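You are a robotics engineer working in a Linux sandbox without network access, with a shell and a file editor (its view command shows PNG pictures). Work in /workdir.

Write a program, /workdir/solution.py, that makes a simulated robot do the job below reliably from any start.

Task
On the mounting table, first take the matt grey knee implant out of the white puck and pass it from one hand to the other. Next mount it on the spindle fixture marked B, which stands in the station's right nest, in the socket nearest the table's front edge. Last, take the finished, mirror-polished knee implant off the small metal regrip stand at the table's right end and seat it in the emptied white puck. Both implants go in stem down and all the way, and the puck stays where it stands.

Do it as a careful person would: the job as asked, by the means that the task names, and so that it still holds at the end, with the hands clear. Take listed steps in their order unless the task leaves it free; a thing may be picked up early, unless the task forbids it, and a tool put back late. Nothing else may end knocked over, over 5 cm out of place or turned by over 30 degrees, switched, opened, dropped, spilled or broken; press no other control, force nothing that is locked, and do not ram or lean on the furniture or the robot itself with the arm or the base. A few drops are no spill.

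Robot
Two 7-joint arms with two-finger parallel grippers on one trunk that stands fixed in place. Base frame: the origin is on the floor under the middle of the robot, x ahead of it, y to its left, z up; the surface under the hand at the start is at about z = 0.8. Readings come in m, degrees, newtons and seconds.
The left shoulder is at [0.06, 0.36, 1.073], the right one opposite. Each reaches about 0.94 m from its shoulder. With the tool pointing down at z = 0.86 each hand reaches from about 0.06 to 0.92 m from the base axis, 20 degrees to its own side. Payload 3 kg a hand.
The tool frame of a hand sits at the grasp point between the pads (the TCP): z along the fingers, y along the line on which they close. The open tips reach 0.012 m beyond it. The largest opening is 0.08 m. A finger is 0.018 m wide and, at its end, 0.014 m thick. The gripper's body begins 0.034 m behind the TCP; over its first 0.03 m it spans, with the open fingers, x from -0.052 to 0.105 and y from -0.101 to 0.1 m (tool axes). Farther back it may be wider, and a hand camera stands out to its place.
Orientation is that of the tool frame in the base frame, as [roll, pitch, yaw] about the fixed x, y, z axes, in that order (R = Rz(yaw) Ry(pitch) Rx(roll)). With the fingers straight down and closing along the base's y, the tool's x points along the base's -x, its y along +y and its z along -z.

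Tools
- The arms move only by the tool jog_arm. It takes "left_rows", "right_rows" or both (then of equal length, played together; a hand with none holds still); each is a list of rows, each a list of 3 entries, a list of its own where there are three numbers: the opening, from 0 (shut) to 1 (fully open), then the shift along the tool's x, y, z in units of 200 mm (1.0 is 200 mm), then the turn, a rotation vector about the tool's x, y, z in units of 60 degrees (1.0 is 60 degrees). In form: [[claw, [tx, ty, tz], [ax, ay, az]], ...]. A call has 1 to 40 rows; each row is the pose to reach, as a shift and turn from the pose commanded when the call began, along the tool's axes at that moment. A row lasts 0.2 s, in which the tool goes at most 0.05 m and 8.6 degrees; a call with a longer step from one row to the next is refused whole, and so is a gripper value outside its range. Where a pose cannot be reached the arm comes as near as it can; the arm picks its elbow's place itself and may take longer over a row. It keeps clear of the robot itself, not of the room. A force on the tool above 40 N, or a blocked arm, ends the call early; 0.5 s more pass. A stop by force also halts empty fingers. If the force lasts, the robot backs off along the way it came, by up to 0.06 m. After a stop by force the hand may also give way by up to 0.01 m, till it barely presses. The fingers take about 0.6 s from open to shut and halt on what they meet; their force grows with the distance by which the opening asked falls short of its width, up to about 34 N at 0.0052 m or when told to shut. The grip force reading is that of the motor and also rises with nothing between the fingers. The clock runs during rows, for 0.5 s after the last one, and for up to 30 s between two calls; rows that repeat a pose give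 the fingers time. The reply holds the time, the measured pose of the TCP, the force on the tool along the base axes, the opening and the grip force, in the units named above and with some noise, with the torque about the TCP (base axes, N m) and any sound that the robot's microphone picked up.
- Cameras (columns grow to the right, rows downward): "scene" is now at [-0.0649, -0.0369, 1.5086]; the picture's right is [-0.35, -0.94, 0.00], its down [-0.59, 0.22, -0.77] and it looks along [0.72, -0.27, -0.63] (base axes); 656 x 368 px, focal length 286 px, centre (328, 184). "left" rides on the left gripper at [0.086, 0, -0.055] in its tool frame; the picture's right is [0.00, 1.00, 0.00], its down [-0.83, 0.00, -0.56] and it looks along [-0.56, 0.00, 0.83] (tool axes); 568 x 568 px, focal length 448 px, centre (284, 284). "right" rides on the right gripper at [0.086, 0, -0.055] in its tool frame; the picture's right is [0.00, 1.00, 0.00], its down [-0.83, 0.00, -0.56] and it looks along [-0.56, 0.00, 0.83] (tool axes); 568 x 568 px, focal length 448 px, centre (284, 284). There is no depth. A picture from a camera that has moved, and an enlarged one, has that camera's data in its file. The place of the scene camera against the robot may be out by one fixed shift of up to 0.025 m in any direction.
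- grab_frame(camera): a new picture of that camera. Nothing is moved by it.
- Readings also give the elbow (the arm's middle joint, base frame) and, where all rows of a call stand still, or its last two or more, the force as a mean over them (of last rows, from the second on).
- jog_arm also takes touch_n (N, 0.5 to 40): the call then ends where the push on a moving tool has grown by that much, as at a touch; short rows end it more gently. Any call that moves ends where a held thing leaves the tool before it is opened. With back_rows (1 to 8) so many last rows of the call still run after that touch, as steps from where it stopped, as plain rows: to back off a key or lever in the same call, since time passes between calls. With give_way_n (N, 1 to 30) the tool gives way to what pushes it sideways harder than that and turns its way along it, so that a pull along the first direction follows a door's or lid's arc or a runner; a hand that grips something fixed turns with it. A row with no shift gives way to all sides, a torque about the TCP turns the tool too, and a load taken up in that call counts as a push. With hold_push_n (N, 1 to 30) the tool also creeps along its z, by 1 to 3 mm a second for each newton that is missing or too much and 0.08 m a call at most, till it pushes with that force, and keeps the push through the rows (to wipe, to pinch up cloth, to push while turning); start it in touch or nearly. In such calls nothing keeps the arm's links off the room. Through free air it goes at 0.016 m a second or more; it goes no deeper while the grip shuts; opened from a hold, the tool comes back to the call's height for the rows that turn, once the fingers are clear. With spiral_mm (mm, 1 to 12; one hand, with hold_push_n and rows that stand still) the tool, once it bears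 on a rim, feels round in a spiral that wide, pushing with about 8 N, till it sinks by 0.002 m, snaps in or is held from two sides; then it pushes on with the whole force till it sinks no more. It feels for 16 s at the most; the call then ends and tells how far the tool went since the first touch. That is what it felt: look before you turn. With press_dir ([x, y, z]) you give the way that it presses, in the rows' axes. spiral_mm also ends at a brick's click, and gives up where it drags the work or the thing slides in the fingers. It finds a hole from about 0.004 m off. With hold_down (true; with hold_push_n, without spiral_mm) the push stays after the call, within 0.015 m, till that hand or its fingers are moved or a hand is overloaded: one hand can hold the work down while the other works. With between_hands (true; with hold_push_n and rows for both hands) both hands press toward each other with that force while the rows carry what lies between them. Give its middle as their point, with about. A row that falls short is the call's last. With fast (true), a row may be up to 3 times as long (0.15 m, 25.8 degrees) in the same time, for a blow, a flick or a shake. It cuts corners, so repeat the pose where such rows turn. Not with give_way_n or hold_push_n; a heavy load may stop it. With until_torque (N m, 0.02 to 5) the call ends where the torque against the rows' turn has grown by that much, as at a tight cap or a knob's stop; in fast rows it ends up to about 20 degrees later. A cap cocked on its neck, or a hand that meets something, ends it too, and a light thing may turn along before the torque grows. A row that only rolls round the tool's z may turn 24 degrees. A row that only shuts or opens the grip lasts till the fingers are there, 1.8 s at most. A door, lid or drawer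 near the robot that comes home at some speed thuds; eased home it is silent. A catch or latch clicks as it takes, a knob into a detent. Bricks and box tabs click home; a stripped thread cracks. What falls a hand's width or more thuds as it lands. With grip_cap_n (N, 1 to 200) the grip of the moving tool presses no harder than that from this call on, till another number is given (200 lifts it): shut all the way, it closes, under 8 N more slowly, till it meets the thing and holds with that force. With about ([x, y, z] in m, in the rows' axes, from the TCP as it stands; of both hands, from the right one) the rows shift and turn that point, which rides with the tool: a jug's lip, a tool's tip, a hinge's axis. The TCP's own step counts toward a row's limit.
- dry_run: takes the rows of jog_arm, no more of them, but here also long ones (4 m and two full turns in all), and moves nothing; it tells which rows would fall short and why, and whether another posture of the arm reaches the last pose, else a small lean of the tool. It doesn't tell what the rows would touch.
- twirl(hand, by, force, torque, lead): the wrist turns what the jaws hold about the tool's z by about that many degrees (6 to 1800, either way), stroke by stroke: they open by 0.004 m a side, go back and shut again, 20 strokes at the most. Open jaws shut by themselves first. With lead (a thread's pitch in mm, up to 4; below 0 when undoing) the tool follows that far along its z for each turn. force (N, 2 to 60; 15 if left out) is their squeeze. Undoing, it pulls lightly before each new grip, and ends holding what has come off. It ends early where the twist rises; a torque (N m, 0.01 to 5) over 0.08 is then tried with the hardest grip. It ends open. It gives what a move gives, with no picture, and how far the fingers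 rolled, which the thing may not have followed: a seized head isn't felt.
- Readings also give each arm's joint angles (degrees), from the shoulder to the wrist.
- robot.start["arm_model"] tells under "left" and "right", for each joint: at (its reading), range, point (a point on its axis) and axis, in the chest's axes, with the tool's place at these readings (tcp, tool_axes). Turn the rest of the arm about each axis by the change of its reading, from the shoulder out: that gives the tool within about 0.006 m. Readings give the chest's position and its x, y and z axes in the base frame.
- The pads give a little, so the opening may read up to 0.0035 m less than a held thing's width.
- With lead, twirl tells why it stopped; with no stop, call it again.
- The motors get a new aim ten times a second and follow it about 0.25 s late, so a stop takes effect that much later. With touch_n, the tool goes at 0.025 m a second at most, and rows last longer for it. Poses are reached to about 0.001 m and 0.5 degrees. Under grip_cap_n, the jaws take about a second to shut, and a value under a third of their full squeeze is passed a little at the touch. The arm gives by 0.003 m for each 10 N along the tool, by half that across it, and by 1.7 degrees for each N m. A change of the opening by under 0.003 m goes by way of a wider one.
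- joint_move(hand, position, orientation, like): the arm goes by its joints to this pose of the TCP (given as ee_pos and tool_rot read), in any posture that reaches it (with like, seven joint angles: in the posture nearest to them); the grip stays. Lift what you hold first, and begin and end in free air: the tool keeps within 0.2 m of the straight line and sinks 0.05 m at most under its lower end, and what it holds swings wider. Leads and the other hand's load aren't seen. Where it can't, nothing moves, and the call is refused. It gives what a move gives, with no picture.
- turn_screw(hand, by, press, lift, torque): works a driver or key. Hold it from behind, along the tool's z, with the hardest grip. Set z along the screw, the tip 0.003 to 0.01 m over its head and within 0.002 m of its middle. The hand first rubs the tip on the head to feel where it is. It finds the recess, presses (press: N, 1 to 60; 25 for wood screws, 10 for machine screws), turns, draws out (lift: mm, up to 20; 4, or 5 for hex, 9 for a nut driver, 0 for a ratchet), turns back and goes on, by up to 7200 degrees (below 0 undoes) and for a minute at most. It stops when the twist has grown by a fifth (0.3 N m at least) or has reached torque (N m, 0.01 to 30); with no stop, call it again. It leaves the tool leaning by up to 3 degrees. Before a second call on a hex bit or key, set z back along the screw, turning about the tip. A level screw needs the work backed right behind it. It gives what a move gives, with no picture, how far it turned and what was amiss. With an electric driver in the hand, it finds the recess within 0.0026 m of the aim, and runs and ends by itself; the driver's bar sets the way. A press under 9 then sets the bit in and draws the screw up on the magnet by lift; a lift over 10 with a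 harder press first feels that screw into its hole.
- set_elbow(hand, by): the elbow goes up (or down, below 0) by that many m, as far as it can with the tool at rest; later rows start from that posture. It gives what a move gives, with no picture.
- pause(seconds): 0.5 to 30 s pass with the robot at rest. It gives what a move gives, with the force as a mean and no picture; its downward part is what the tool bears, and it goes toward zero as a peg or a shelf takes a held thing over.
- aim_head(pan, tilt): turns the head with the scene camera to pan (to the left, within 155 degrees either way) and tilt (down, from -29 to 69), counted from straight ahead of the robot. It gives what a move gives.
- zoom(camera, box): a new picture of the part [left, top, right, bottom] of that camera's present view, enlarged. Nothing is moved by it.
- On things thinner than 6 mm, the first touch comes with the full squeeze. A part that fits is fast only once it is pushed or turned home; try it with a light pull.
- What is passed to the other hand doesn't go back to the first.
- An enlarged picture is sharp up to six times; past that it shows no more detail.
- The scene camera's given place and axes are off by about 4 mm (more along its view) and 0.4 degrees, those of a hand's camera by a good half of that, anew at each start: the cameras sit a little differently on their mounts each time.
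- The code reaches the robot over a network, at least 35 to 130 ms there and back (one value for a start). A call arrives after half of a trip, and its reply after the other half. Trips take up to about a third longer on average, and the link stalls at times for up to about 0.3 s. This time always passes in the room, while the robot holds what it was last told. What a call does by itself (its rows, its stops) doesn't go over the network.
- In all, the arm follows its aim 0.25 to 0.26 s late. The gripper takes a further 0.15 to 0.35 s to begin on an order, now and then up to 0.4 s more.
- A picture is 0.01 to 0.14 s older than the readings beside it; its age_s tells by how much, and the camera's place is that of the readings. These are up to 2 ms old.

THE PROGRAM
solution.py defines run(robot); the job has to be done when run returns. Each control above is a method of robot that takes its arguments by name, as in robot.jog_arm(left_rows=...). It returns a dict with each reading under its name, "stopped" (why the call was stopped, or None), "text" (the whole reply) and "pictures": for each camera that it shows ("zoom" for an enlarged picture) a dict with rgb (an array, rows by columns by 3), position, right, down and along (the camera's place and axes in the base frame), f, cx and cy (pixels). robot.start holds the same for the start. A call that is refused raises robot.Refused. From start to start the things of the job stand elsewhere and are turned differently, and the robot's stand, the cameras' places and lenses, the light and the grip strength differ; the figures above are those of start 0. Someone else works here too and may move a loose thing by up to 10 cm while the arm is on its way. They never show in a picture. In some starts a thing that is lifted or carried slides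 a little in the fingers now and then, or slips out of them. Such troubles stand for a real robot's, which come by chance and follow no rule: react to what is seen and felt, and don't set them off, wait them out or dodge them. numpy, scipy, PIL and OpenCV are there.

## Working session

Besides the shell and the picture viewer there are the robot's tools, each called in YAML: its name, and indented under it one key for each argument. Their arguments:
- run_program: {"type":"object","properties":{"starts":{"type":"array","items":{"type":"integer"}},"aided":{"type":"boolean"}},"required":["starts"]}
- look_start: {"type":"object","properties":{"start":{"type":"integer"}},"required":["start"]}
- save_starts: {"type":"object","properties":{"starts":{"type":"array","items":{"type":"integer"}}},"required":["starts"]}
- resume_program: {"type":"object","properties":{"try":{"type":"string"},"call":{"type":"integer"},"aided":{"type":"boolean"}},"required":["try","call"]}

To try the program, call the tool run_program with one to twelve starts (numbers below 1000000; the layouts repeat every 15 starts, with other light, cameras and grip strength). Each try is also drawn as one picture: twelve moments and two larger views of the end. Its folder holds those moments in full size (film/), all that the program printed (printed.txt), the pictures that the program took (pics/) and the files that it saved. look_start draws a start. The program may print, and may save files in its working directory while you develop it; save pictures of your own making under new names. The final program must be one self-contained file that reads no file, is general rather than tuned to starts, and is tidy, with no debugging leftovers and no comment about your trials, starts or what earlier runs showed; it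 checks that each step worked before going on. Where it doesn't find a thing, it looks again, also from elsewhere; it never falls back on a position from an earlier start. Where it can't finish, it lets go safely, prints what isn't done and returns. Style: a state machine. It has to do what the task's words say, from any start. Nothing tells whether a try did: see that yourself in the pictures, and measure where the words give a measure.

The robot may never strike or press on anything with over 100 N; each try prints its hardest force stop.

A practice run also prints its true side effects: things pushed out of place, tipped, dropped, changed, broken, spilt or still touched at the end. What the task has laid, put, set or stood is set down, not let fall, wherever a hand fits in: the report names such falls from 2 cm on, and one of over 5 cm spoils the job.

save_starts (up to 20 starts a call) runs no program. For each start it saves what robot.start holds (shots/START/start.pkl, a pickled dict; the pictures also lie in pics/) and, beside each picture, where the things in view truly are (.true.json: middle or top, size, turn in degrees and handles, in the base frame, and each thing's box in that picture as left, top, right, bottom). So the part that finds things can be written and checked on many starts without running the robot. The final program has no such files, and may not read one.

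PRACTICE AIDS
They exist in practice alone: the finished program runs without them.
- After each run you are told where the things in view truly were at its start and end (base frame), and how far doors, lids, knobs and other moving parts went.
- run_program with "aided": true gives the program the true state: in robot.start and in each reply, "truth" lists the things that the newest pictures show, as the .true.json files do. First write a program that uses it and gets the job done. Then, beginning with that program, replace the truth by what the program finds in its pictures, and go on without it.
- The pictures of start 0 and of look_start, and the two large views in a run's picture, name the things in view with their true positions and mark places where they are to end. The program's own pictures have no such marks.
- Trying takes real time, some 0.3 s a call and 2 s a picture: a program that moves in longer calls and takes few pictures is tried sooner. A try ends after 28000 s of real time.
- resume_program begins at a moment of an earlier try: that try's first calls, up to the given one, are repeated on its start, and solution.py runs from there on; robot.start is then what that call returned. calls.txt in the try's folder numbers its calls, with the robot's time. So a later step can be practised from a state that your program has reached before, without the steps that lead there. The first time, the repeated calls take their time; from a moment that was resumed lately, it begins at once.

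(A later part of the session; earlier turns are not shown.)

```bash
cd /workdir && ls runs | tail -12; for s in 1 0; do echo "#### $s"; sed -n '/clear_right/,$p' runs/059_start$s/log.txt | cut -c1-230; done
```

```text
056_start123456
056_start2012
057_start123456
058_start123456
059_start0
059_start1
059_start2
059_start3
059_start4
059_start5
059_start6
059_start8
#### 1
== clear_right
   41 t84 jog right 5 [0.6256, 0.0182, 1.1477] g79.9 F [-0.2, -0.6, 0.5] q [28, 23, 8, 75, -3, 82, -135]  
   42 t87 jog right 8 [0.6061, -0.1833, 1.1732] g79.9 F [-0.7, 0.2, 0.6] q [15, 2, 3, 101, 0, 77, -153]  
== watch_socket
   43 t91 jog right 18 [0.6074, -0.1816, 1.1722] g79.9 F [-0.7, -0.4, -1.3] q [16, 2, 2, 101, 0, 77, -57]  
   44 t93 jog right 8 [0.7455, -0.1878, 1.1748] g79.9 F [0.8, 0.7, 0.8] q [5, 18, 2, 86, 37, 66, -81]  
== bring_matt
   45 t96 jog left 10 [0.7809, -0.008, 1.0983] g11.1 F [0.8, -0.9, -2.9] q [73, 51, -63, 81, -143, 9, -172]  
fit IMPLANT ['046_left', '047_zoom'] score 0.44 p [ 782.5   -8.2 1072.4] yaw -98.6 lean 1.1 ERR [-0.7  0.7  0.4] yaw 0.4 tilt 1.1/1 moved [-0.1 -0.1  0.6] n/f 0.41 0.42 0.44 0.42 0.26 0.44 0.42 0.44 0.20 0.21 0.13
fit SOCKET ['046_left', '047_zoom'] score 0.40 p [ 794.5   -9.9 1029.8] yaw 0.0 lean 0.0 ERR [-0.5  0.1 -0.2] yaw 0.0 tilt 0.0/0 moved [ 0.5 -0.2  0.3] n/f 0.40 0.40
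   48 t106 jog left 11 [0.7813, -0.0078, 1.0986] g12.0 F [0.7, -0.2, -0.2] q [73, 51, -63, 80, -143, 9, -172]  
!! slip long [(-98.0, 68, array([ 9.4, -0.7, -8.5]))] 0.012
== insert_matt
   50 t108 jog left 4 [0.7927, -0.0098, 1.0878] g12.0 F [-0.3, 0.1, 0.7] q [71, 53, -62, 78, -141, 10, -172]  
fit IMPLANT ['051_left', '052_zoom'] score 0.37 p [ 747.7   -4.4 1063. ] yaw -97.5 lean 66.2 ERR [-0.9  0.1 -0.2] yaw 0.5 tilt 66.2/67 moved [  1.5 -47.5   1.2] n/f 0.13 0.09 0.13 0.10 0.15 0.14 0.06 0.11 0.21 0.22 0.37
fit SOCKET ['051_left', '052_zoom'] score 0.44 p [ 794.3   -9.9 1030.4] yaw 0.0 lean 0.0 ERR [-0.7  0.1  0.4] yaw 0.0 tilt 0.0/0 moved [-0.2  0.   0.5] n/f 0.44 0.44
!! insert_matt: the matt implant has tipped over in the fingers
== set_upright
   53 t114 jog left 4 [0.7827, -0.0076, 1.0986] g12.0 F [0.3, 0.8, -0.5] q [75, 52, -64, 84, -141, 16, -171]  
   54 t116 jog left 8 [0.7831, -0.0081, 1.0868] g12.0 F [0.2, -0.3, 0.5] q [75, 53, -64, 84, -141, 17, -171]  
   55 t118 jog left 1 [0.783, -0.009, 1.0872] g12.3 F [-1.1, 0.6, 0.0] q [75, 53, -64, 84, -141, 17, -171]  
   56 t126 jog left 36 [0.7659, -0.0051, 1.0319] g12.1 F [-5.9, 2.0, 0.2] q [78, 55, -61, 91, -142, 24, -168]  
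   57 t127 jog left 1 [0.766, -0.005, 1.0319] g11.5 F [-6.4, 1.7, 0.0] q [78, 55, -61, 91, -142, 24, -168]  
   58 t129 jog left 8 [0.757, -0.0032, 1.0362] g11.5 F [-0.1, 0.3, -1.1] q [79, 53, -62, 93, -142, 25, -168]  
== bring_matt
   59 t132 jog left 6 [0.7825, -0.0087, 1.0996] g11.5 F [0.3, 0.2, -3.3] q [73, 52, -63, 80, -141, 9, -173]  
fit IMPLANT ['060_left', '061_zoom'] score 0.48 p [ 752.2   -3.2 1069.2] yaw -99.6 lean 33.6 ERR [-0.6  0.1 -0.3] yaw 0.4 tilt 33.6/34 moved [ -2.9 -31.8  -4.5] n/f 0.11 0.16 0.14 0.12 0.17 0.08 0.16 0.48 0.47 0.24 0.18
fit SOCKET ['060_left', '061_zoom'] score 0.41 p [ 794.6   -9.8 1030. ] yaw 0.0 lean 0.0 ERR [-0.4  0.2 -0. ] yaw 0.0 tilt 0.0/0 moved [ 0.2  0.1 -0.4] n/f 0.41 0.41
!! bring_matt: the matt implant has tipped over in the fingers
== set_upright
   62 t139 jog left 4 [0.7752, -0.0058, 1.0983] g11.5 F [-0.6, 0.0, -3.1] q [77, 51, -65, 86, -142, 17, -171]  
   63 t144 jog left 21 [0.7766, -0.0069, 1.0649] g11.5 F [0.9, -0.2, -0.3] q [76, 54, -63, 87, -142, 20, -169] stopped in row 20 (left hand): the force on the tool changed by as much as was asked; the  
   64 t145 jog left 1 [0.7765, -0.0071, 1.0648] g11.7 F [0.0, 0.0, -0.6] q [76, 54, -63, 87, -141, 20, -169]  
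   65 t147 jog left 26 [0.7765, -0.0071, 1.0649] g12.0 F [-0.1, -0.3, -0.3] q [76, 54, -63, 87, -142, 20, -169] stopped in row 4 (left hand): the force on the tool changed by as much as was asked; the c 
   66 t148 jog left 1 [0.7765, -0.0071, 1.0649] g11.5 F [-1.0, 0.6, -0.3] q [76, 54, -63, 87, -142, 20, -169]  
   67 t150 jog left 8 [0.7654, -0.0048, 1.0682] g11.4 F [0.3, -0.1, -2.7] q [79, 52, -64, 90, -142, 21, -169]  
== bring_matt
   68 t152 jog left 5 [0.7818, -0.008, 1.099] g11.4 F [-0.7, 0.3, -3.2] q [73, 51, -63, 80, -142, 9, -172]  
fit IMPLANT ['069_left', '070_zoom'] score 0.46 p [ 751.5   -2.3 1068.1] yaw -99.6 lean 33.7 ERR [-0.2  0.9 -0.4] yaw 0.4 tilt 33.7/34 moved [  0.2 -24.3  -6.4] n/f 0.06 0.16 0.18 0.13 0.19 0.23 0.13 0.46 0.45 0.22 0.11
fit SOCKET ['069_left', '070_zoom'] score 0.42 p [ 794.5   -9.6 1029.8] yaw 0.0 lean 0.0 ERR [-0.5  0.4 -0.2] yaw 0.0 tilt 0.0/0 moved [-0.1  0.2 -0.2] n/f 0.42 0.42
!! bring_matt: the matt implant has tipped over in the fingers
== set_upright
   71 t159 jog left 4 [0.776, -0.0073, 1.0998] g11.4 F [-0.2, 0.3, -3.2] q [77, 52, -65, 85, -142, 16, -170]  
   72 t163 jog left 22 [0.7748, -0.0056, 1.0647] g11.4 F [0.8, -1.0, -0.6] q [77, 54, -64, 88, -142, 20, -169] stopped in row 21 (left hand): the force on the tool changed by as much as was asked; the  
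   73 t165 jog left 1 [0.7748, -0.0055, 1.0647] g11.9 F [1.3, 0.3, 0.0] q [77, 54, -64, 88, -142, 21, -168]  
   74 t166 jog left 26 [0.7759, -0.0064, 1.065] g11.8 F [-0.3, -0.6, 0.4] q [77, 54, -64, 87, -142, 20, -169] stopped in row 3 (left hand): the force on the tool changed by as much as was asked; the c 
   75 t168 jog left 1 [0.776, -0.0066, 1.065] g11.2 F [0.1, -0.7, 0.4] q [76, 54, -64, 87, -142, 19, -169]  
   76 t170 jog left 8 [0.7646, -0.0053, 1.0689] g11.1 F [-0.1, 0.6, -3.1] q [79, 53, -65, 90, -142, 20, -169]  
== bring_matt
   77 t171 jog left 4 [0.7822, -0.0075, 1.0982] g11.1 F [-0.1, 0.1, -3.3] q [73, 52, -64, 80, -142, 9, -171]  
fit IMPLANT ['078_left', '079_zoom'] score 0.47 p [ 752.    -2.5 1067.4] yaw -99.3 lean 33.2 ERR [ 0.  -0.2  0.1] yaw -0.3 tilt 33.2/33 moved [  0.8 -24.4  -5.6] n/f 0.07 0.14 0.15 0.17 0.21 0.18 0.33 0.47 0.47 0.25 0.16
fit SOCKET ['078_left', '079_zoom'] score 0.41 p [ 794.4  -10.  1029.9] yaw 0.0 lean 0.0 ERR [-0.6  0.  -0.1] yaw 0.0 tilt 0.0/0 moved [-0.1 -0.4  0.1] n/f 0.41 0.41
!! bring_matt: the matt implant has tipped over in the fingers
== set_upright
   80 t178 jog left 4 [0.7744, -0.0073, 1.0991] g11.1 F [-0.1, 0.4, -2.7] q [77, 52, -66, 86, -142, 16, -170]  
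   81 t183 jog left 21 [0.7763, -0.0059, 1.0649] g11.1 F [-0.3, -0.1, -0.9] q [77, 54, -64, 87, -142, 20, -168] stopped in row 19 (left hand): the force on the tool changed by as much as was asked; the  
   82 t184 jog left 1 [0.7763, -0.0058, 1.0648] g11.4 F [-0.1, -0.7, -0.3] q [77, 55, -64, 87, -142, 20, -168]  
   83 t186 jog left 26 [0.7762, -0.0062, 1.0649] g11.9 F [0.3, 2.4, 0.5] q [77, 54, -64, 87, -142, 20, -168] stopped in row 5 (left hand): the force on the tool changed by as much as was asked; the c 
   84 t187 jog left 1 [0.7762, -0.0064, 1.0649] g11.3 F [-0.2, -0.2, -0.1] q [77, 54, -64, 87, -143, 20, -168]  
   85 t190 jog left 9 [0.7644, -0.0054, 1.0679] g11.2 F [0.8, 0.5, -2.6] q [79, 53, -65, 90, -143, 20, -168]  
== bring_matt
   86 t191 jog left 5 [0.7831, -0.0085, 1.1] g11.2 F [-0.8, -0.5, -3.1] q [73, 52, -64, 80, -142, 8, -171]  
fit IMPLANT ['087_left', '088_zoom'] score 0.46 p [ 752.6   -3.8 1069.1] yaw -99.2 lean 33.6 ERR [-0.1 -0.1 -0.4] yaw -0.2 tilt 33.6/34 moved [  0.1 -24.4  -6.3] n/f 0.07 0.15 0.18 0.20 0.15 0.14 0.08 0.46 0.46 0.25 0.13
fit SOCKET ['087_left', '088_zoom'] score 0.39 p [ 794.4  -10.  1029.8] yaw 0.0 lean 0.0 ERR [-0.6  0.  -0.2] yaw 0.0 tilt 0.0/0 moved [-0.  -0.  -0.1] n/f 0.39 0.41
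!! bring_matt: the matt implant has tipped over in the fingers
== give_up
   89 t197 jog right 1 [0.7457, -0.1879, 1.1748] g79.9 F [-0.4, 0.6, -0.3] q [5, 18, 2, 86, 37, 66, -81]  
   90 t201 jog right 16 [0.4185, -0.4507, 1.2986] g79.9 F [-0.1, -0.3, 0.0] q [-10, -31, -3, 115, -1, 96, -13]  
   91 t202 jog left 4 [0.783, -0.0081, 1.1293] g11.2 F [-0.2, -1.2, -2.6] q [73, 51, -66, 78, -142, 5, -172]  
   92 t205 jog left 9 [0.5431, 0.0944, 1.0575] g11.3 F [-1.0, 0.3, -3.5] q [133, 38, -99, 142, -150, 30, -166]  
== lay_down_left
   93 t207 jog left 10 [0.526, -0.1405, 0.8782] g11.3 F [-0.1, -0.7, -3.5] q [102, 78, -80, 88, -112, -32, -168]  
   94 t211 jog left 22 [0.5267, -0.1413, 0.8402] g11.3 F [-1.5, 0.1, -2.5] q [100, 79, -75, 86, -116, -28, -163] stopped in row 17 (left hand): the force on the tool changed by as much as was asked; the  
   95 t213 jog left 1 [0.5262, -0.1413, 0.8408] g79.9 F [0.9, 0.5, 2.8] q [100, 78, -75, 86, -116, -27, -163]  
   96 t216 jog left 11 [0.5442, 0.0917, 1.0547] g79.9 F [-0.3, 0.5, 0.1] q [131, 41, -97, 141, -150, 30, -163]  
!! Not done: mounting the matt implant on fixture B; seating the polished implant in the puck
#### 0
!! mode [('clear_right', 1, 'short'), ('see_held_matt', 2, 'short')]
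== prepare
   1 t4 jog left 16 [0.348, 0.423, 1.249] g80.0 F [1.0, -0.3, -0.1] q [23, -51, -20, 132, -16, 97, 8]  
fit pads ['002_left'] score 0.73 p [ 348.3  423.3 1246.2] yaw 180.0 lean 180.0  moved [-0.3  0.3  2.8]
   3 t6 jog right 6 [0.4194, -0.4507, 1.3002] g79.9 F [0.2, 0.5, 0.4] q [-6, -31, -5, 115, -3, 96, -11]  
fit pads ['004_right'] score 0.70 p [ 420.  -450.6 1296.8] yaw 180.0 lean 180.0  moved [-0.6  0.1  3.4]
== find_fixture
   5 t8 jog right 5 [0.4203, -0.4501, 1.3003] g79.9 F [0.7, -0.2, 0.4] q [-6, -31, -5, 115, -3, 96, -11]  
search STATION ['007_scene'] score 0.48 p [ 895.7  -17.3 1035.6] yaw 1.0 lean 0.0  rival 0.36 0.7s
   8 t14 jog right 16 [0.6711, -0.0963, 1.1701] g79.9 F [0.2, -0.1, 0.1] q [9, 4, 14, 110, 0, 36, -2]  
   10 t18 jog right 11 [0.7836, -0.1979, 1.1696] g79.9 F [0.3, 0.3, 0.4] q [-6, 27, 17, 74, 21, 67, -70]  
search FIXTURE ['009_zoom', '011_zoom'] score 0.49 p [ 899.7   -9.2 1029.2] yaw 0.1 lean 0.0 ERR [-0.3  0.8 -0.8] yaw 0.1 tilt 0.0/0 rival 0.29 2.4s
== ready_left
   12 t24 jog right 16 [0.4179, -0.4487, 1.3013] g79.9 F [0.3, 1.0, 0.4] q [-22, -31, 6, 115, 3, 96, -17]  
   13 t29 joi left 0 [0.5956, 0.0917, 1.0561] g80.0 F [-0.9, -0.3, 0.0] q [118, 36, -89, 133, -154, 31, -164]  
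   14 t30 jog left 3 [0.5957, 0.0915, 1.056] g80.0 F [0.3, 0.0, 0.1] q [118, 36, -89, 133, -154, 31, -164]  
== find_matt
   15 t32 jog right 5 [0.4205, -0.4502, 1.3004] g79.9 F [-0.3, -1.0, -0.4] q [-22, -31, 6, 115, 3, 96, -17]  
search FULL_PUCK ['017_scene'] score 0.54 p [ 523.8 -312.2  821.1] yaw -88.5 lean 0.0 ERR [ -6.2 -12.2   1.1] yaw 1.5 tilt 0.0/0 rival 0.40 2.9s
   18 t41 jog right 21 [0.5323, -0.3978, 1.0197] g79.9 F [0.4, 0.8, 0.7] q [-1, -8, -5, 136, 5, 54, -105]  
   20 t44 jog right 14 [0.6084, -0.3349, 1.023] g79.9 F [-0.4, -0.4, -0.3] q [4, 6, -1, 118, 2, 62, -164]  
search PUCK ['019_right', '021_right'] score 0.49 p [ 529.5 -300.3  819.6] yaw 0.0 lean 0.0 ERR [-0.5 -0.3 -0.4] yaw 0.0 tilt 0.0/0 rival 0.14 1.4s
search IMPLANT ['019_right', '021_right'] score 0.61 p [ 529.7 -300.3  819.6] yaw -90.3 lean 0.0 ERR [-0.3 -0.3 -0.4] yaw -0.3 tilt 0.0/0 rival 0.44 1.8s
== hook_matt
   22 t50 jog right 8 [0.5286, -0.3001, 0.9374] g74.2 F [0.5, 0.0, 0.0] q [6, -1, 1, 142, 0, 39, -172]  
fit IMPLANT ['023_right'] score 0.65 p [ 530.3 -300.2  819.9] yaw -90.1 lean 0.3 ERR [ 0.1 -0.1 -0.1] yaw -0.1 tilt 0.3/0 moved [-0.1  0.6  0.3] n/f 0.65 0.65
   24 t52 jog right 3 [0.5301, -0.3004, 0.9182] g74.2 F [-0.2, 0.2, 0.5] q [6, 2, 1, 142, 0, 36, -173]  
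   25 t55 jog right 11 [0.5313, -0.3001, 0.8771] g74.2 F [-1.0, 1.5, 0.1] q [6, 8, 1, 142, 0, 30, -172]  
fit IMPLANT ['026_right'] score 0.66 p [ 530.5 -300.1  820. ] yaw -89.9 lean 0.3 ERR [0.3 0.  0. ] yaw 0.1 tilt 0.3/0 moved [-0.1  0.2  0.1] n/f 0.66 0.66
   27 t57 jog right 3 [0.5302, -0.3005, 0.8784] g74.2 F [0.3, -0.2, 0.3] q [6, 7, 1, 143, -1, 30, -172]  
   28 t58 jog right 1 [0.5302, -0.3005, 0.8784] g48.1 F [0.1, 0.7, -0.3] q [6, 7, 1, 143, -1, 30, -172]  
   29 t60 jog right 6 [0.5298, -0.2999, 0.8881] g48.1 F [-0.5, 0.2, -3.3] q [6, 6, 1, 143, -1, 31, -172]  
   30 t62 jog right 1 [0.5299, -0.3002, 0.8893] g45.9 F [-0.8, -0.2, 0.7] q [6, 6, 1, 143, -1, 32, -172]  
== lift_matt
   31 t65 jog right 7 [0.53, -0.2999, 0.9375] g45.9 F [0.5, 0.3, -2.2] q [6, -1, 1, 142, -1, 39, -172]  
fit IMPLANT ['032_right'] score 0.63 p [ 530.  -300.6  875.1] yaw -89.8 lean 0.8 ERR [-0.1 -0.1  0.1] yaw 0.2 tilt 0.8/1 moved [ 0.7 -0.   0.6] n/f 0.63 0.64 0.63 0.63 0.43 0.31
== hand_over
   33 t70 jog right 13 [0.6802, -0.1616, 1.0923] g45.9 F [0.0, -0.2, -3.1] q [12, 18, 6, 92, -2, 70, -152]  
   34 t72 jog right 7 [0.6785, 0.0178, 1.0926] g45.9 F [-0.3, -0.2, -2.8] q [24, 34, 11, 67, -6, 79, -136]  
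fit IMPLANT ['035_right'] score 0.63 p [ 678.5   17.7 1029.6] yaw -99.3 lean 0.3 ERR [ 0.6 -0.1 -0.4] yaw -0.3 tilt 0.3/0 moved [ 0.1  0.3 -0.6] n/f 0.63 0.63 0.64 0.64 0.40 0.24
   36 t75 jog left 6 [0.6322, 0.0252, 1.0558] g40.1 F [-0.6, 0.0, 0.5] q [106, 42, -78, 119, -146, 24, -168]  
   37 t78 jog left 11 [0.6762, 0.0166, 1.0568] g40.1 F [0.1, 0.5, -0.6] q [96, 45, -73, 110, -146, 22, -167]  
   38 t79 jog left 3 [0.6764, 0.0181, 1.0569] g40.1 F [-0.3, 0.3, 0.6] q [96, 44, -72, 110, -147, 22, -167]  
   39 t81 jog left 1 [0.6764, 0.0181, 1.0568] g11.5 F [-0.3, 0.8, -0.1] q [96, 44, -72, 110, -147, 22, -167]  
   40 t82 jog right 1 [0.6788, 0.0178, 1.0931] g79.6 F [0.5, 0.3, -0.3] q [24, 34, 11, 67, -6, 80, -136]  
== clear_right
   41 t84 jog right 5 [0.6751, 0.017, 1.1481] g79.6 F [0.3, 0.1, 0.1] q [25, 35, 11, 58, -6, 88, -136]  
   42 t86 jog right 8 [0.6561, -0.1852, 1.1733] g79.6 F [-0.7, -0.4, 0.2] q [9, 11, 8, 89, -2, 80, -154]  
   43 t88 jog left 5 [0.6771, 0.0178, 1.0564] g12.1 F [0.0, 0.6, 0.1] q [96, 44, -72, 110, -147, 22, -167]  
!! slip short [(-99.0, 67, array([ 9.3, -0.4, -9.3]))] 0.0121
== watch_socket
   45 t92 jog right 18 [0.656, -0.1812, 1.1716] g79.6 F [-0.4, -1.1, 0.2] q [14, 11, 2, 89, 0, 80, -58]  
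   46 t95 jog right 8 [0.7966, -0.1845, 1.1749] g79.6 F [-0.1, 0.3, 0.7] q [1, 30, 7, 69, 33, 69, -77]  
== bring_matt
   47 t97 jog left 10 [0.8303, -0.0031, 1.1004] g11.4 F [0.0, 0.5, -2.6] q [63, 60, -64, 64, -138, 2, -171]  
fit IMPLANT ['048_left', '049_zoom'] score 0.42 p [ 784.6    3.9 1076.7] yaw -99.4 lean 66.9 ERR [ 0.   0.1 -0. ] yaw -0.4 tilt 66.9/67 moved [  0.2 -48.5   3.7] n/f 0.09 0.16 0.11 0.13 0.11 0.11 0.05 0.21 0.23 0.20 0.42
fit SOCKET ['048_left', '049_zoom'] score 0.42 p [ 844.3  -10.3 1030. ] yaw 0.0 lean 0.0 ERR [-0.7 -0.3 -0. ] yaw 0.0 tilt 0.0/0 moved [-0.5 -1.   0.8] n/f 0.42 0.42
!! bring_matt: the matt implant has tipped over in the fingers
== set_upright
   50 t105 jog left 4 [0.8336, -0.0101, 1.0983] g11.4 F [-0.6, 0.8, -2.5] q [64, 60, -63, 67, -138, 10, -171]  
   51 t107 jog left 9 [0.8352, -0.0079, 1.0856] g11.4 F [-0.5, -0.9, -1.2] q [64, 61, -63, 68, -136, 10, -171]  
   52 t108 jog left 1 [0.8351, -0.008, 1.0855] g11.9 F [1.0, -0.1, 0.0] q [65, 61, -63, 68, -137, 11, -171]  
   53 t110 jog left 36 [0.829, -0.008, 1.0815] g11.9 F [-1.2, -1.1, -1.4] q [66, 61, -64, 70, -138, 12, -170] stopped in row 7 (left hand): the force on the tool changed by as much as was asked; the c 
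   54 t112 jog left 1 [0.829, -0.008, 1.0815] g12.0 F [-0.1, -0.5, -0.7] q [66, 61, -64, 70, -138, 12, -170]  
   55 t114 jog left 9 [0.8188, -0.0059, 1.0852] g12.0 F [0.4, 0.5, -2.2] q [68, 59, -64, 74, -140, 13, -169]  
== bring_matt
   56 t116 jog left 4 [0.8326, -0.0104, 1.0984] g12.0 F [0.7, -0.3, -2.5] q [62, 60, -62, 62, -138, 2, -172]  
fit IMPLANT ['057_left', '058_zoom'] score 0.46 p [ 789.6   -3.3 1072.2] yaw -98.9 lean 61.2 ERR [-0.7  0.1 -0. ] yaw 0.1 tilt 61.2/61 moved [  0.7 -43.8  -0.2] n/f 0.13 0.13 0.14 0.13 0.13 0.10 0.12 0.11 0.26 0.46 0.46
fit SOCKET ['057_left', '058_zoom'] score 0.45 p [ 844.4  -10.3 1029.7] yaw 0.0 lean 0.0 ERR [-0.6 -0.3 -0.3] yaw 0.0 tilt 0.0/0 moved [ 0.1  0.1 -0.3] n/f 0.45 0.45
!! bring_matt: the matt implant has tipped over in the fingers
== set_upright
   59 t122 jog left 4 [0.8299, -0.007, 1.0991] g12.0 F [-0.1, -0.3, -4.2] q [66, 60, -65, 68, -137, 9, -170]  
   60 t125 jog left 11 [0.8308, -0.0074, 1.0827] g12.0 F [-0.4, -0.1, -4.0] q [66, 61, -63, 69, -139, 12, -168]  
   61 t126 jog left 1 [0.831, -0.0074, 1.0824] g12.0 F [-0.3, -0.2, -4.0] q [66, 61, -63, 69, -139, 11, -168]  
   62 t130 jog left 36 [0.8212, -0.0079, 1.0705] g12.0 F [0.7, -0.6, -2.7] q [68, 61, -64, 73, -138, 13, -168] stopped in row 13 (left hand): the force on the tool changed by as much as was asked; the  
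   63 t131 jog left 1 [0.8212, -0.0078, 1.0711] g12.0 F [0.0, 0.1, -2.9] q [68, 61, -64, 73, -138, 13, -168]  
   64 t134 jog left 9 [0.8101, -0.0055, 1.076] g12.0 F [0.7, -1.1, -2.6] q [71, 59, -65, 77, -140, 14, -167]  
== bring_matt
   65 t135 jog left 4 [0.8316, -0.0089, 1.0986] g12.0 F [0.8, -0.2, -2.8] q [62, 60, -64, 63, -137, 2, -171]  
fit IMPLANT ['066_left', '067_zoom'] score 0.46 p [ 797.2   -3.2 1069.3] yaw -97.9 lean 46.4 ERR [ 0.  -0.6 -0.8] yaw 0.1 tilt 46.4/46 moved [ -1.2 -34.5  -3.4] n/f 0.05 0.12 0.11 0.07 0.08 0.10 0.16 0.14 0.46 0.46 0.46
fit SOCKET ['066_left', '067_zoom'] score 0.43 p [ 844.3   -9.9 1029.7] yaw 0.0 lean 0.0 ERR [-0.7  0.1 -0.3] yaw 0.0 tilt 0.0/0 moved [-0.1  0.4 -0.1] n/f 0.43 0.43
!! bring_matt: the matt implant has tipped over in the fingers
== set_upright
   68 t143 jog left 4 [0.8242, -0.0077, 1.0981] g12.0 F [-0.5, 0.5, -3.2] q [67, 60, -65, 70, -140, 10, -168]  
   69 t147 jog left 16 [0.8243, -0.0073, 1.072] g12.0 F [0.3, -0.2, -2.6] q [68, 62, -65, 72, -138, 13, -168]  
   70 t148 jog left 1 [0.824, -0.007, 1.0718] g11.9 F [0.1, -0.5, -2.5] q [68, 62, -65, 72, -138, 13, -168]  
   71 t154 jog left 25 [0.8214, -0.007, 1.0305] g11.9 F [-1.0, 2.1, -0.9] q [68, 64, -63, 74, -138, 16, -166]  
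   72 t154 jog left 1 [0.8211, -0.0068, 1.0299] g11.6 F [0.3, 1.8, -0.8] q [68, 64, -63, 74, -138, 16, -166] stopped in row 1 (left hand): the held thing left the tool; the commanded pose is now the  
   73 t157 jog left 8 [0.8107, -0.0048, 1.0362] g11.6 F [-0.3, 0.3, -2.5] q [71, 63, -64, 78, -140, 17, -165]  
== bring_matt
   74 t158 jog left 6 [0.8347, -0.0082, 1.0999] g11.6 F [-0.1, -0.6, -2.8] q [62, 62, -65, 61, -136, 1, -170]  
fit IMPLANT ['075_left', '076_zoom'] score 0.49 p [ 831.    -7.9 1076.3] yaw -98.1 lean 2.0 ERR [-0.2  0.6 -0.7] yaw -0.1 tilt 2.0/2 moved [ 0.4 -2.   0.3] n/f 0.49 0.49 0.49 0.49 0.21 0.14 0.49 0.20 0.15 0.10 0.10
fit SOCKET ['075_left', '076_zoom'] score 0.44 p [ 844.3  -10.2 1030. ] yaw 0.0 lean 0.0 ERR [-0.7 -0.2 -0. ] yaw 0.0 tilt 0.0/0 moved [-0.  -0.4  0.3] n/f 0.44 0.44
== insert_matt
   77 t166 jog left 5 [0.8469, -0.0104, 1.0836] g11.6 F [-0.4, 0.9, -2.7] q [58, 67, -68, 54, -128, -5, -173]  
fit IMPLANT ['078_left', '079_zoom'] score 0.54 p [ 844.2  -10.3 1059.6] yaw -97.4 lean 2.2 ERR [-0.2  0.3 -0.4] yaw 0.6 tilt 2.2/0 moved [ 0.1  1.8 -0.6] n/f 0.51 0.52 0.54 0.36 0.54 0.29 0.52 0.30 0.10 0.14 0.09
fit SOCKET ['078_left', '079_zoom'] score 0.41 p [ 844.4  -10.2 1029.7] yaw 0.0 lean 0.0 ERR [-0.6 -0.2 -0.3] yaw 0.0 tilt 0.0/0 moved [ 0.2  0.1 -0.3] n/f 0.41 0.40
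   80 t173 jog left 5 [0.8474, -0.0103, 1.0839] g11.5 F [1.7, -1.0, 0.7] q [58, 67, -68, 54, -128, -5, -174]  
!! slip short [(-87.0, 32, array([-8.3, -0.2,  8.8]))] 0.0115
   82 t174 jog left 22 [0.8471, -0.0101, 1.084] g11.5 F [0.2, -0.4, 1.0] q [58, 67, -68, 53, -127, -5, -174] stopped in row 2 (left hand): the force on the tool changed by as much as was asked; the c 
   83 t176 jog left 3 [0.8462, -0.0109, 1.0845] g11.5 F [-5.0, 3.2, -0.1] q [56, 68, -70, 50, -125, -9, -175]  
fit IMPLANT ['084_left', '085_zoom'] score 0.41 p [ 834.1   -9.  1058.5] yaw -87.4 lean 34.3 ERR [-0.2  0.3 -0.3] yaw -0.4 tilt 34.3/34 moved [-0.4 -8.5 -2.1] n/f 0.09 0.25 0.10 0.24 0.23 0.38 0.24 0.40 0.41 0.08 0.04
fit SOCKET ['084_left', '085_zoom'] score 0.45 p [ 844.4  -10.3 1029.8] yaw 0.0 lean 0.0 ERR [-0.6 -0.3 -0.2] yaw 0.0 tilt 0.0/0 moved [-0.1 -0.1  0.1] n/f 0.45 0.45
!! insert_matt: the matt implant has tipped over in the fingers
== set_upright
   86 t183 jog left 5 [0.8083, -0.0123, 1.0981] g11.5 F [0.4, 0.1, -2.9] q [71, 58, -66, 75, -138, 11, -170]  
   87 t188 jog left 25 [0.8055, -0.0101, 1.0536] g11.5 F [-0.6, 0.0, -0.6] q [71, 60, -63, 78, -140, 17, -166]  
   88 t190 jog left 1 [0.8055, -0.0103, 1.0531] g11.7 F [0.4, -0.4, -1.8] q [71, 60, -63, 78, -140, 17, -166]  
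   89 t196 jog left 25 [0.8092, -0.0104, 1.025] g11.7 F [-0.2, 0.0, -2.3] q [70, 63, -63, 78, -138, 18, -167]  
   90 t197 jog left 1 [0.8093, -0.0105, 1.0256] g11.3 F [0.2, -0.5, -2.4] q [70, 63, -63, 78, -138, 18, -167]  
   91 t199 jog left 9 [0.7986, -0.009, 1.0307] g11.3 F [-0.3, -0.1, -3.8] q [73, 61, -64, 81, -139, 19, -166]  
== bring_matt
   92 t201 jog left 7 [0.8312, -0.0071, 1.0979] g11.3 F [0.6, -0.3, -2.5] q [62, 60, -63, 63, -138, 2, -171]  
fit IMPLANT ['093_left', '094_zoom'] score 0.46 p [ 838.9   -8.7 1073.9] yaw -89.3 lean 4.5 ERR [-0.   0.1 -0.3] yaw -0.3 tilt 4.5/5 moved [-0.7 -3.4 -3.5] n/f 0.46 0.46 0.46 0.47 0.23 0.15 0.46 0.21 0.12 0.13 0.17
fit SOCKET ['093_left', '094_zoom'] score 0.44 p [ 844.3  -10.4 1029.9] yaw 0.0 lean 0.0 ERR [-0.7 -0.4 -0.1] yaw 0.0 tilt 0.0/0 moved [-0.  -0.1  0.1] n/f 0.44 0.44
== insert_matt
   95 t208 jog left 4 [0.8404, -0.0092, 1.0863] g11.3 F [0.2, 0.0, -3.0] q [58, 65, -67, 54, -129, -8, -174]  
fit IMPLANT ['096_left', '097_zoom'] score 0.44 p [ 846.3  -10.4 1061.8] yaw -88.8 lean 0.8 ERR [-0.4  0.  -0.2] yaw 0.2 tilt 0.8/1 moved [-0.   0.1  0. ] n/f 0.44 0.44 0.45 0.44 0.28 0.16 0.44 0.19 0.13 0.13 0.13
fit SOCKET ['096_left', '097_zoom'] score 0.46 p [ 844.4  -10.3 1029.8] yaw 0.0 lean 0.0 ERR [-0.6 -0.3 -0.2] yaw 0.0 tilt 0.0/0 moved [ 0.1  0.1 -0.1] n/f 0.46 0.46
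   98 t218 jog left 26 [0.8363, -0.0104, 1.0804] g11.3 F [-0.6, 0.5, -3.2] q [59, 64, -66, 56, -131, -6, -174] stopped in row 19 (left hand): the force on the tool changed by as much as was asked; the  
   99 t219 jog left 3 [0.8395, -0.0086, 1.0865] g11.3 F [-0.1, 0.0, -4.3] q [58, 63, -63, 56, -133, -5, -174]  
fit IMPLANT ['100_left', '101_zoom'] score 0.43 p [ 845.3  -10.3 1061.8] yaw -89.2 lean 0.8 ERR [-0.9  0.2 -0.2] yaw -0.2 tilt 0.8/1 moved [ 0.4 -0.4 -0.2] n/f 0.43 0.43 0.43 0.43 0.27 0.16 0.43 0.16 0.10 0.10 0.13
fit SOCKET ['100_left', '101_zoom'] score 0.47 p [ 844.3  -10.3 1029.7] yaw 0.0 lean 0.0 ERR [-0.7 -0.3 -0.3] yaw 0.0 tilt 0.0/0 moved [-0.1  0.  -0.1] n/f 0.47 0.47
   102 t228 jog left 25 [0.8392, -0.0091, 1.0796] g11.3 F [0.2, 0.0, -2.6] q [58, 65, -66, 55, -130, -6, -174] stopped in row 15 (left hand): the force on the tool changed by as much as was asked; the  
   103 t229 jog left 3 [0.8384, -0.0083, 1.0869] g11.3 F [-0.3, 0.1, -2.8] q [58, 64, -66, 55, -131, -7, -174]  
fit IMPLANT ['104_left', '105_zoom'] score 0.42 p [ 844.3   -9.4 1062.1] yaw -88.8 lean 0.7 ERR [-0.7  0.1  0. ] yaw 0.2 tilt 0.7/1 moved [-0.5  0.3 -0.1] n/f 0.42 0.43 0.42 0.42 0.22 0.16 0.43 0.17 0.14 0.10 0.14
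fit SOCKET ['104_left', '105_zoom'] score 0.47 p [ 844.4  -10.  1029.7] yaw 0.0 lean 0.0 ERR [-0.6 -0.  -0.3] yaw 0.0 tilt 0.0/0 moved [0.1 0.2 0. ] n/f 0.47 0.47
   106 t240 jog left 25 [0.8377, -0.0096, 1.0757] g11.3 F [1.0, 0.1, -3.0] q [59, 64, -65, 56, -132, -5, -173]  
   107 t242 jog left 5 [0.8389, -0.0086, 1.0674] g11.3 F [0.0, -0.1, -2.4] q [58, 64, -62, 57, -135, -3, -173]  
fit IMPLANT ['108_left', '109_zoom'] score 0.49 p [ 845.1  -10.  1042.9] yaw -89.2 lean 0.3 ERR [-0.9  0.2 -0.1] yaw -0.2 tilt 0.3/1 moved [0.4 0.2 0.3] n/f 0.49 0.49 0.49 0.49 0.34 0.14 0.28 0.16 0.15 0.13 0.12
fit SOCKET ['108_left', '109_zoom'] score 0.44 p [ 844.2  -10.3 1030.1] yaw 0.0 lean 0.0 ERR [-0.8 -0.3  0.1] yaw 0.0 tilt 0.0/0 moved [-0.2 -0.2  0.4] n/f 0.44 0.44
   110 t249 jog left 1 [0.8391, -0.0091, 1.0676] g79.7 F [-0.1, 0.5, -0.1] q [58, 64, -62, 57, -134, -3, -173]  
== check_matt
   111 t251 jog left 7 [0.7731, 0.001, 1.0682] g79.7 F [-0.4, 0.1, 0.7] q [76, 53, -64, 85, -145, 12, -167]  
fit IMPLANT ['112_left', '113_zoom'] score 0.50 p [ 845.1  -10.6 1030.1] yaw -87.5 lean 3.4 ERR [-0.2 -0.1  0. ] yaw -0.5 tilt 3.4/4 moved [ 0.4  0.8 -0. ] n/f 0.50 0.50 0.50 0.50
fit SOCKET ['112_left', '113_zoom'] score 0.45 p [ 844.3  -10.4 1030.2] yaw 0.0 lean 0.0 ERR [-0.7 -0.4  0.2] yaw 0.0 tilt 0.0/0 moved [ 0.1 -0.1  0.1] n/f 0.45 0.45
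== straighten
   114 t255 jog left 1 [0.7731, 0.001, 1.068] g0.0 F [-0.6, 0.1, 0.4] q [76, 53, -64, 85, -145, 12, -167]  
   115 t257 jog left 5 [0.7968, -0.0026, 1.0787] g0.0 F [-0.8, -0.7, -1.1] q [70, 55, -62, 78, -145, 9, -167]  
   116 t260 jog left 27 [0.8032, -0.003, 1.0794] g0.0 F [-1.2, -0.3, 1.1] q [69, 56, -62, 76, -144, 9, -168] stopped in row 15 (left hand): the force on the tool changed by as much as was asked; the  
   117 t264 jog left 15 [0.7969, -0.0026, 1.078] g0.0 F [-0.2, -0.5, -0.9] q [71, 55, -63, 78, -144, 10, -168]  
   118 t266 jog left 1 [0.7969, -0.0026, 1.0779] g80.0 F [-0.4, 0.4, 0.1] q [71, 55, -63, 78, -144, 10, -168]  
   119 t267 jog left 4 [0.7717, 0.0018, 1.0683] g80.0 F [-0.8, 0.1, 0.6] q [76, 53, -64, 86, -146, 13, -166]  
fit IMPLANT ['120_left', '121_zoom'] score 0.49 p [ 845.4  -10.8 1029.8] yaw -91.5 lean 0.3 ERR [-0.6  0.4 -0.2] yaw -0.5 tilt 0.3/0 moved [ 0.4  1.1 -0.5] n/f 0.49 0.49 0.49 0.50
fit SOCKET ['120_left', '121_zoom'] score 0.46 p [ 844.4  -10.2 1030. ] yaw 0.0 lean 0.0 ERR [-0.6 -0.2 -0. ] yaw 0.0 tilt 0.0/0 moved [ 0.1  0.2 -0.2] n/f 0.46 0.46
== clear_left
   122 t271 jog left 8 [0.5981, 0.0905, 1.0561] g80.0 F [0.0, 0.0, -0.1] q [117, 36, -88, 133, -154, 30, -164]  
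!! Not done: seating the polished implant in the puck
```

```bash
cd /workdir && cat src/c_vision.py zs.py resume.py summ.py edit.py; cat tmp/body.py
```

```text
# ------------------------------------------------------------------ vision

Fit = namedtuple("Fit", "pose score")


class View:
    """A picture, the pose of its camera (axes: right, down, along) and its edges."""

    def __init__(self, picture, offset=(0, 0, 0)):
        axes = np.column_stack([picture[k] for k in ("right", "down", "along")])
        axes = Rotation.from_matrix(axes).as_matrix()
        self.camera = Pose(np.array(picture["position"]) + axes @ offset, axes)
        self.f = picture["f"]
        self.centre = np.array([picture["cx"], picture["cy"]]) - 0.5
        grey = np.sqrt(np.asarray(picture["rgb"], np.float32).mean(2) + 8)
        self.size = np.array(grey.shape[::-1])
        smooth = cv2.GaussianBlur(grey, (0, 0), 0.9)
        gx, gy = (cv2.Scharr(smooth, cv2.CV_32F, *d) / 32 for d in ((1, 0), (0, 1)))
        steep = np.hypot(gx, gy) + 1e-9
        gx, gy = gx / steep, gy / steep
        u, v = np.meshgrid(*(np.arange(n, dtype=np.float32) for n in self.size))
        ahead, behind = (cv2.remap(steep, u + s * gx, v + s * gy, cv2.INTER_LINEAR) for s in (1, -1))
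        faint = 0.04 + 1.5 * np.percentile(steep, 30)
        weight = (steep >= ahead) * (steep > behind) * steep ** 2 / (steep ** 2 + faint ** 2)
        # Directions are kept with doubled angles: an edge counts whichever side is the brighter.
        self.edges = np.dstack([weight * (gx * gx - gy * gy), weight * 2 * gx * gy]).astype(np.float32)
        self.fields = {}

    def field(self, blur):
        """The edges, spread over some pixels; 1 on a clean edge."""
        level = round(2 * np.log2(max(blur, 1.0)))
        if level not in self.fields:
            blur = 2 ** (level / 2)
            field = cv2.GaussianBlur(self.edges, (0, 0), blur) * np.float32(2.5 * blur)
            self.fields[level] = field / (1 + np.sum(field ** 2, 2, keepdims=True) ** 2 / 2) ** 0.25
        return self.fields[level]

    def project(self, points):
        p = self.camera.local(points)
        return self.centre + self.f * p[..., :2] / np.maximum(p[..., 2:], 0.01)

    def shows(self, points, margin=0):
        uv = self.project(points)
        return np.all((uv > margin) & (uv < self.size - 1 - margin), -1)

    def share_of(self, model, pose):
        """How much of a model's outline lies within the picture."""
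        return self.shows(pose.place(model.edges(pose, self.camera.p)[0])).mean()

    def agreement(self, points, along, blur):
        """How well edges (candidates x points x 3) lie on the picture's; blur is in metres."""
        middle = points[len(points) // 2]
        du, dv = unit(self.project(middle + along * MM) - self.project(middle)).T
        distance = np.linalg.norm(middle.mean(0) - self.camera.p)
        found = cv2.remap(self.field(blur * self.f / distance), self.project(points).astype(np.float32),
                          None, cv2.INTER_LINEAR)
        return found.reshape(len(points), -1) @ np.column_stack([dv * dv - du * du, -2 * du * dv]).ravel()


def scan(model, views, middle, reach, step, yaws=(0,), keep=6):
    """The best upright places of a model on a level grid round a middle."""
    tile = 0.3 * min(np.linalg.norm(view.camera.p - middle) for view in views)
    count = int(np.ceil(2 * reach / tile))
    ticks = np.array_split(np.arange(-reach, reach + step / 2, step), count)
    found = []
    for xs in ticks:
        for ys in ticks:
            shifts = np.stack(np.meshgrid(xs, ys, [0]), -1).reshape(-1, 3)
            centre = shifts.mean(0)
            for yaw in yaws:
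                pose = upright(middle + centre, yaw)
                score = np.zeros(len(shifts))
                for view in views:
                    points, along = model.edges(pose, view.camera.p)
                    few = slice(None, None, 1 + len(points) // 120)
                    moved = pose.place(points[few]) + (shifts - centre)[:, None]
                    score += view.agreement(moved, along[few] @ pose.R.T, step / 2) / moved.shape[1]
                found += [(score[i], middle + shifts[i], yaw) for i in np.argsort(-score)[:8]]
    best = []
    for _, p, yaw in sorted(found, key=lambda f: -f[0]):
        if not any(np.linalg.norm(p - b.p) < 3 * step and abs(wrap(yaw - b.yaw)) < 25 for b in best):
            best.append(upright(p, yaw))
        if len(best) == keep:
            break
    return best


def refine(model, views, pose, shift, spin, screens=(), blur=None, rounds=12):
    """Fit a model near a pose by sampling ever more narrowly.

    shift and spin are the expected errors along and about the model's own axes.
    """
    random = np.random.default_rng(0)
    prior = np.r_[shift, spin].astype(float)
    mean, spread = np.zeros(6), np.diag(prior ** 2)
    blur = blur or 0.5 * max(shift)

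    def varied(changes):
        rotations = turn(changes[:, 3:])
        places = changes[:, :3] + model.middle - rotations @ model.middle
        return pose.place(places), pose.R @ rotations

    def rate(changes, outlines, width):
        places, rotations = varied(changes)
        total = np.zeros(len(changes))
        for view, points, along in outlines:
            moved = points @ rotations.transpose(0, 2, 1) + places[:, None]
            total += view.agreement(moved, along, width) / max(len(points), 30)
        return total / len(views)

    for i in range(rounds):
        if i % 4 == 0:
            now = Pose(*(v[0] for v in varied(mean[None])))
            outlines = []
            for view in views:
                points, along = model.edges(now, view.camera.p, screens)
                seen = view.shows(now.place(points), 3)
                if seen.any():
                    outlines.append((view, points[seen], along[seen] @ now.R.T))
        changes = random.multivariate_normal(mean, spread, 150, method="eigh")
        stray = np.sum((changes / (prior + 1e-9)) ** 2, 1)
        best = changes[np.argsort(0.002 * stray - rate(changes, outlines, blur * 0.75 ** i))[:20]]
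        spread = 0.35 * spread + 0.65 * (best - mean).T @ (best - mean) / len(best)
        mean = best.mean(0)
    return Fit(Pose(*(v[0] for v in varied(mean[None]))), float(rate(mean[None], outlines, 0)[0]))


def ranked(fits):
    return sorted(fits, key=lambda fit: -fit.score)


def search(model, views, middle, reach, step, yaws=(0,), rise=0.0, spin=0.0, screens=(), keep=6):
    """Fits of an upright model round a middle, the best first; rise is the doubt about its height."""
    return ranked(refine(model, views, pose, (step, step, rise), (0, 0, spin), screens, step / 2)
                  for pose in scan(model, views, middle, reach, step, yaws, keep))
import sys,glob,cv2,numpy as np
fs=sorted(glob.glob('runs/%s*/pics/*%s.png'%(sys.argv[1],sys.argv[2])));s=int(sys.argv[3]);c=int(sys.argv[4])
if len(sys.argv)>5: fs=eval('fs['+sys.argv[5]+']')
ims=[cv2.resize(cv2.imread(f),(s,s),interpolation=cv2.INTER_AREA)[::-1,::-1] for f in fs]
ims+= [np.zeros_like(ims[0])]*(-len(ims)%c)
cv2.imwrite('tmp/o.png',np.vstack([np.hstack(ims[i:i+c]) for i in range(0,len(ims),c)]));print(len(fs))
# resume.py try state 'python statements' -> tmp/extra.py: goes on from a recorded try with what it had measured
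import sys,pickle,numpy as np
run,call,body=sys.argv[1],int(sys.argv[2]),open(sys.argv[3]).read()
R=[r for r in pickle.load(open('runs/%s/fits.pkl'%run,'rb')) if int(r['views'][0][0][:3])<=call and r['pose']]
off={}
for r in R:
    for i,o in r['views']:
        if r['model']!='pads' and i[4:] in('left','right'): off[i[4:]]=list(map(float,o))
last={r['model']:tuple(np.array(x).tolist() for x in r['pose']) for r in R}
open('tmp/extra.py','w').write('''
def run(robot):
    robot.start['pictures']={c:robot.grab_frame(camera=c)['pictures'][c] for c in ('left','right')}
    job=Job(robot);left,right=job.left,job.right
    P={k:Pose(np.array(p),np.array(R)) for k,(p,R) in %r.items()}
    for k,o in %r.items(): getattr(job,k).offset=np.array(o)
    job.puck=P.get('PUCK');job.fixture=P.get('FIXTURE');job.stand=P.get('STAND');job.implant=P.get('IMPLANT')
    job.socket=P.get('SOCKET') or (job.fixture and upright(min(job.fixture.place(SOCKETS), key=lambda p: p[0])))
'''%(last,off)+''.join('    '+l+'\n' for l in body.split('\n')))
import sys,glob,re
for d in sorted(glob.glob('runs/%s*'%sys.argv[1]),key=lambda d:int(d.split('start')[1])):
    L=open(d+'/log.txt').read().split('\n');st=None;o=[]
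    for l in L:
        l=re.sub(' +',' ',l)
        if l.startswith('=='): st=l[3:]
        elif l.startswith('!!') and 'is done' not in l and 'Not done: seating' not in l: o.append('\n     '+l+'\n    ')
        elif l.startswith(('fit','search')) and 'pads' not in l and 'none' not in l:
            m=re.search(r'ERR \[(.*?)\]',l);e=max(abs(float(x)) for x in m.group(1).split()) if m else None
            r=re.search(r'rival (\S+)',l)
            o.append('%s%s%s%s'%(l.split()[1][:3].lower(),re.search(r'score (\S+)',l).group(1)[1:],'/'+r.group(1)[1:] if r else '','(%.1f)'%e if e and e>1 and 'scene' not in l else ''))
        elif 'stopped in' in l: o.append('[stop %s]'%l.split()[0])
    print(d[5:],' '.join(o))
def sub(f,a,b):
    f='/workdir/src/'+f;s=open(f).read();assert s.count(a)==1,(f,s.count(a),a);open(f,'w').write(s.replace(a,b))
left.opening=0.0
left.load=job.stem_pose(np.zeros(3)).inverse()@upright([0,0,0],job.front+90)
del job.undone[0]
job.prepare=job.bring_matt;job.find_polished=lambda:None
job.run()
```

```bash
cd /workdir && python3 summ.py 059 | cut -c1-420; ls runs/059_start1/pics | tail -20; python3 zs.py 059_start1 zoom 480 3 '-6:'
```

```text
059_start0 
     !! mode [('clear_right', 1, 'short'), ('see_held_matt', 2, 'short')]
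     sta.48/.36 fix.49/.29 ful.54/.40 puc.49/.14 imp.61/.44 imp.65 imp.66 imp.63 imp.63 
     !! slip short [(-99.0, 67, array([ 9.3, -0.4, -9.3]))] 0.0121
     imp.42 soc.42 
     !! bring_matt: the matt implant has tipped over in the fingers
     [stop 53] imp.46 soc.45 
     !! bring_matt: the matt implant has tipped over in the fingers
     [stop 62] imp.46 soc.43 
     !! bring_matt: the matt implant has tipped over in the fingers
     [stop 72] imp.49 soc.44 imp.54 soc.41 
     !! slip short [(-87.0, 32, array([-8.3, -0.2, 8.8]))] 0.0115
     [stop 82] imp.41 soc.45 
     !! insert_matt: the matt implant has tipped over in the fingers
     imp.46 soc.44 imp.44 soc.46 [stop 98] imp.43 soc.47 [stop 102] imp.42 soc.47 imp.49 soc.44 imp.50 soc.45 [stop 116] imp.49 soc.46
059_start1 
     !! mode [('see_held_matt', 1, 'long'), ('see_held_matt', 3, 'cap')]
     sta.48/.33 fix.45/.27 ful.58/.40 puc.44/.13 imp.58/.44 imp.63 imp.61 imp.61 imp.63 imp.44 soc.40 
     !! slip long [(-98.0, 68, array([ 9.4, -0.7, -8.5]))] 0.012
     imp.37 soc.44 
     !! insert_matt: the matt implant has tipped over in the fingers
     imp.48 soc.41 
     !! bring_matt: the matt implant has tipped over in the fingers
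     [stop 63] [stop 65] imp.46 soc.42 
     !! bring_matt: the matt implant has tipped over in the fingers
     [stop 72] [stop 74] imp.47 soc.41 
     !! bring_matt: the matt implant has tipped over in the fingers
     [stop 81] [stop 83] imp.46 soc.39 
     !! bring_matt: the matt implant has tipped over in the fingers
     [stop 94] 
     !! Not done: mounting the matt implant on fixture B; seating the polished implant in the puck
    
059_start2 
     !! mode [('clear_right', 1, 'short'), ('see_held_matt', 2, 'short')]
     sta.46/.39 fix.47/.21 ful.51/.38 puc.47/.10 imp.63/.49 imp.71 imp.59 imp.66 imp.62 
     !! slip short [(-99.0, 67, array([ 9.2, -0.2, -8.9]))] 0.0116
     imp.43 soc.46 
     !! bring_matt: the matt implant has tipped over in the fingers
     [stop 52] imp.46 soc.43 
     !! bring_matt: the matt implant has tipped over in the fingers
     imp.51 soc.43 imp.58 soc.45 
     !! slip short [(-87.0, 34, array([-3.7, -0.3, 4.9]))] 0.0115
     [stop 72] imp.44 soc.44 
     !! insert_matt: the matt implant has tipped over in the fingers
     [stop 77] imp.45 soc.44 imp.46 soc.46 imp.47 soc.44 imp.46 soc.42
059_start3 
     !! mode [('clear_right', 1, 'long')]
     sta.48/.35 fix.46/.19 ful.51/.36 puc.43/.12(1.1) imp.56/.43 imp.62 imp.57 imp.60 imp.61 
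     !! slip long [(-99.0, 67, array([ 8.8, 0.4, -8.2]))] 0.0121
     imp.42 soc.45 
     !! bring_matt: the matt implant has tipped over in the fingers
     imp.51 soc.44 imp.54 soc.45 imp.52 soc.50 imp.50 soc.47 [stop 72] imp.49 soc.48
059_start4 
     !! mode [('see_held_matt', 2, 'long')]
     sta.47/.34 fix.46/.28 ful.51/.36 puc.46/.14 imp.59/.43 imp.64 imp.55 imp.57 imp.62 imp.46 soc.41 imp.50 soc.44 
     !! slip long [(-99.0, 92, array([11.3, 0.4, 5.3]))] 0.0106
     [stop 54] imp.44 soc.43 
     !! insert_matt: the matt implant has tipped over in the fingers
     imp.27 
     !! bring_matt: the matt implant is not seen where it was expected
     imp.40 soc.43 
     !! bring_matt: the matt implant has tipped over in the fingers
     imp.44 soc.43 imp.49 soc.43 imp.46 soc.43 imp.43 soc.42 [stop 93] imp.44 soc.43
059_start5 
     !! mode [('see_held_matt', 1, 'long'), ('see_held_matt', 3, 'cap')]
     sta.47/.38 fix.42/.24 ful.46/.32 puc.44/.13(1.5) imp.57/.42 imp.60 imp.56 imp.62 imp.63 imp.43 soc.41 
     !! slip long [(-99.0, 66, array([ 8.8, -0. , -9.4]))] 0.0117
     imp.36 soc.40 
     !! insert_matt: the matt implant has tipped over in the fingers
     imp.49 soc.39 imp.55 soc.42 
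     !! slip cap [(-99.0, 8, array([-11.8, 0.1, -3.5]))] 0.0118
     [stop 69] imp.44 soc.40 [stop 73] imp.51 soc.39 imp.44 soc.44(1.1) imp.43 soc.40
059_start6 
     !! mode [('clear_right', 1, 'long')]
     sta.49/.30 fix.47/.30 ful.52/.41 puc.45/.10 imp.65/.47 imp.70 imp.59 imp.68 imp.61 
     !! slip long [(-94.0, 68, array([ 8.7, 0.1, -9.1]))] 0.0118
     imp.36 soc.38 
     !! bring_matt: the matt implant has tipped over in the fingers
     imp.42 soc.38 imp.53 soc.39 imp.39 soc.42 imp.47 soc.43
059_start8 
     !! mode [('clear_right', 1, 'short'), ('see_held_matt', 2, 'short')]
     sta.44/.35 fix.48/.19 ful.52/.38 puc.53/.11 imp.63/.43 imp.66 imp.64 imp.63 imp.64 
     !! slip short [(-105.0, 67, array([ 8.9, -0.3, -8.8]))] 0.0118
     imp.43 soc.43 
     !! bring_matt: the matt implant has tipped over in the fingers
     imp.53 soc.44 imp.54 soc.43 
     !! slip short [(-105.0, 95, array([11.3, 0.3, 5. ]))] 0.0108
     [stop 62] imp.50 soc.44 
     !! insert_matt: the matt implant has tipped over in the fingers
     imp.46 soc.43 
     !! bring_matt: the matt implant has tipped over in the fingers
     imp.51 soc.43 imp.51 soc.43 [stop 88] imp.52 soc.45 imp.51 soc.50 imp.54 soc.44 [stop 102] imp.53 soc.44
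065_left.json
065_left.png
066_zoom.json
066_zoom.png
076_left.json
076_left.png
077_zoom.json
077_zoom.png
087_left.json
087_left.png
088_zoom.json
088_zoom.png
098_left.json
098_left.png
099_zoom.json
099_zoom.png
109_left.json
109_left.png
110_zoom.json
110_zoom.png
6
```

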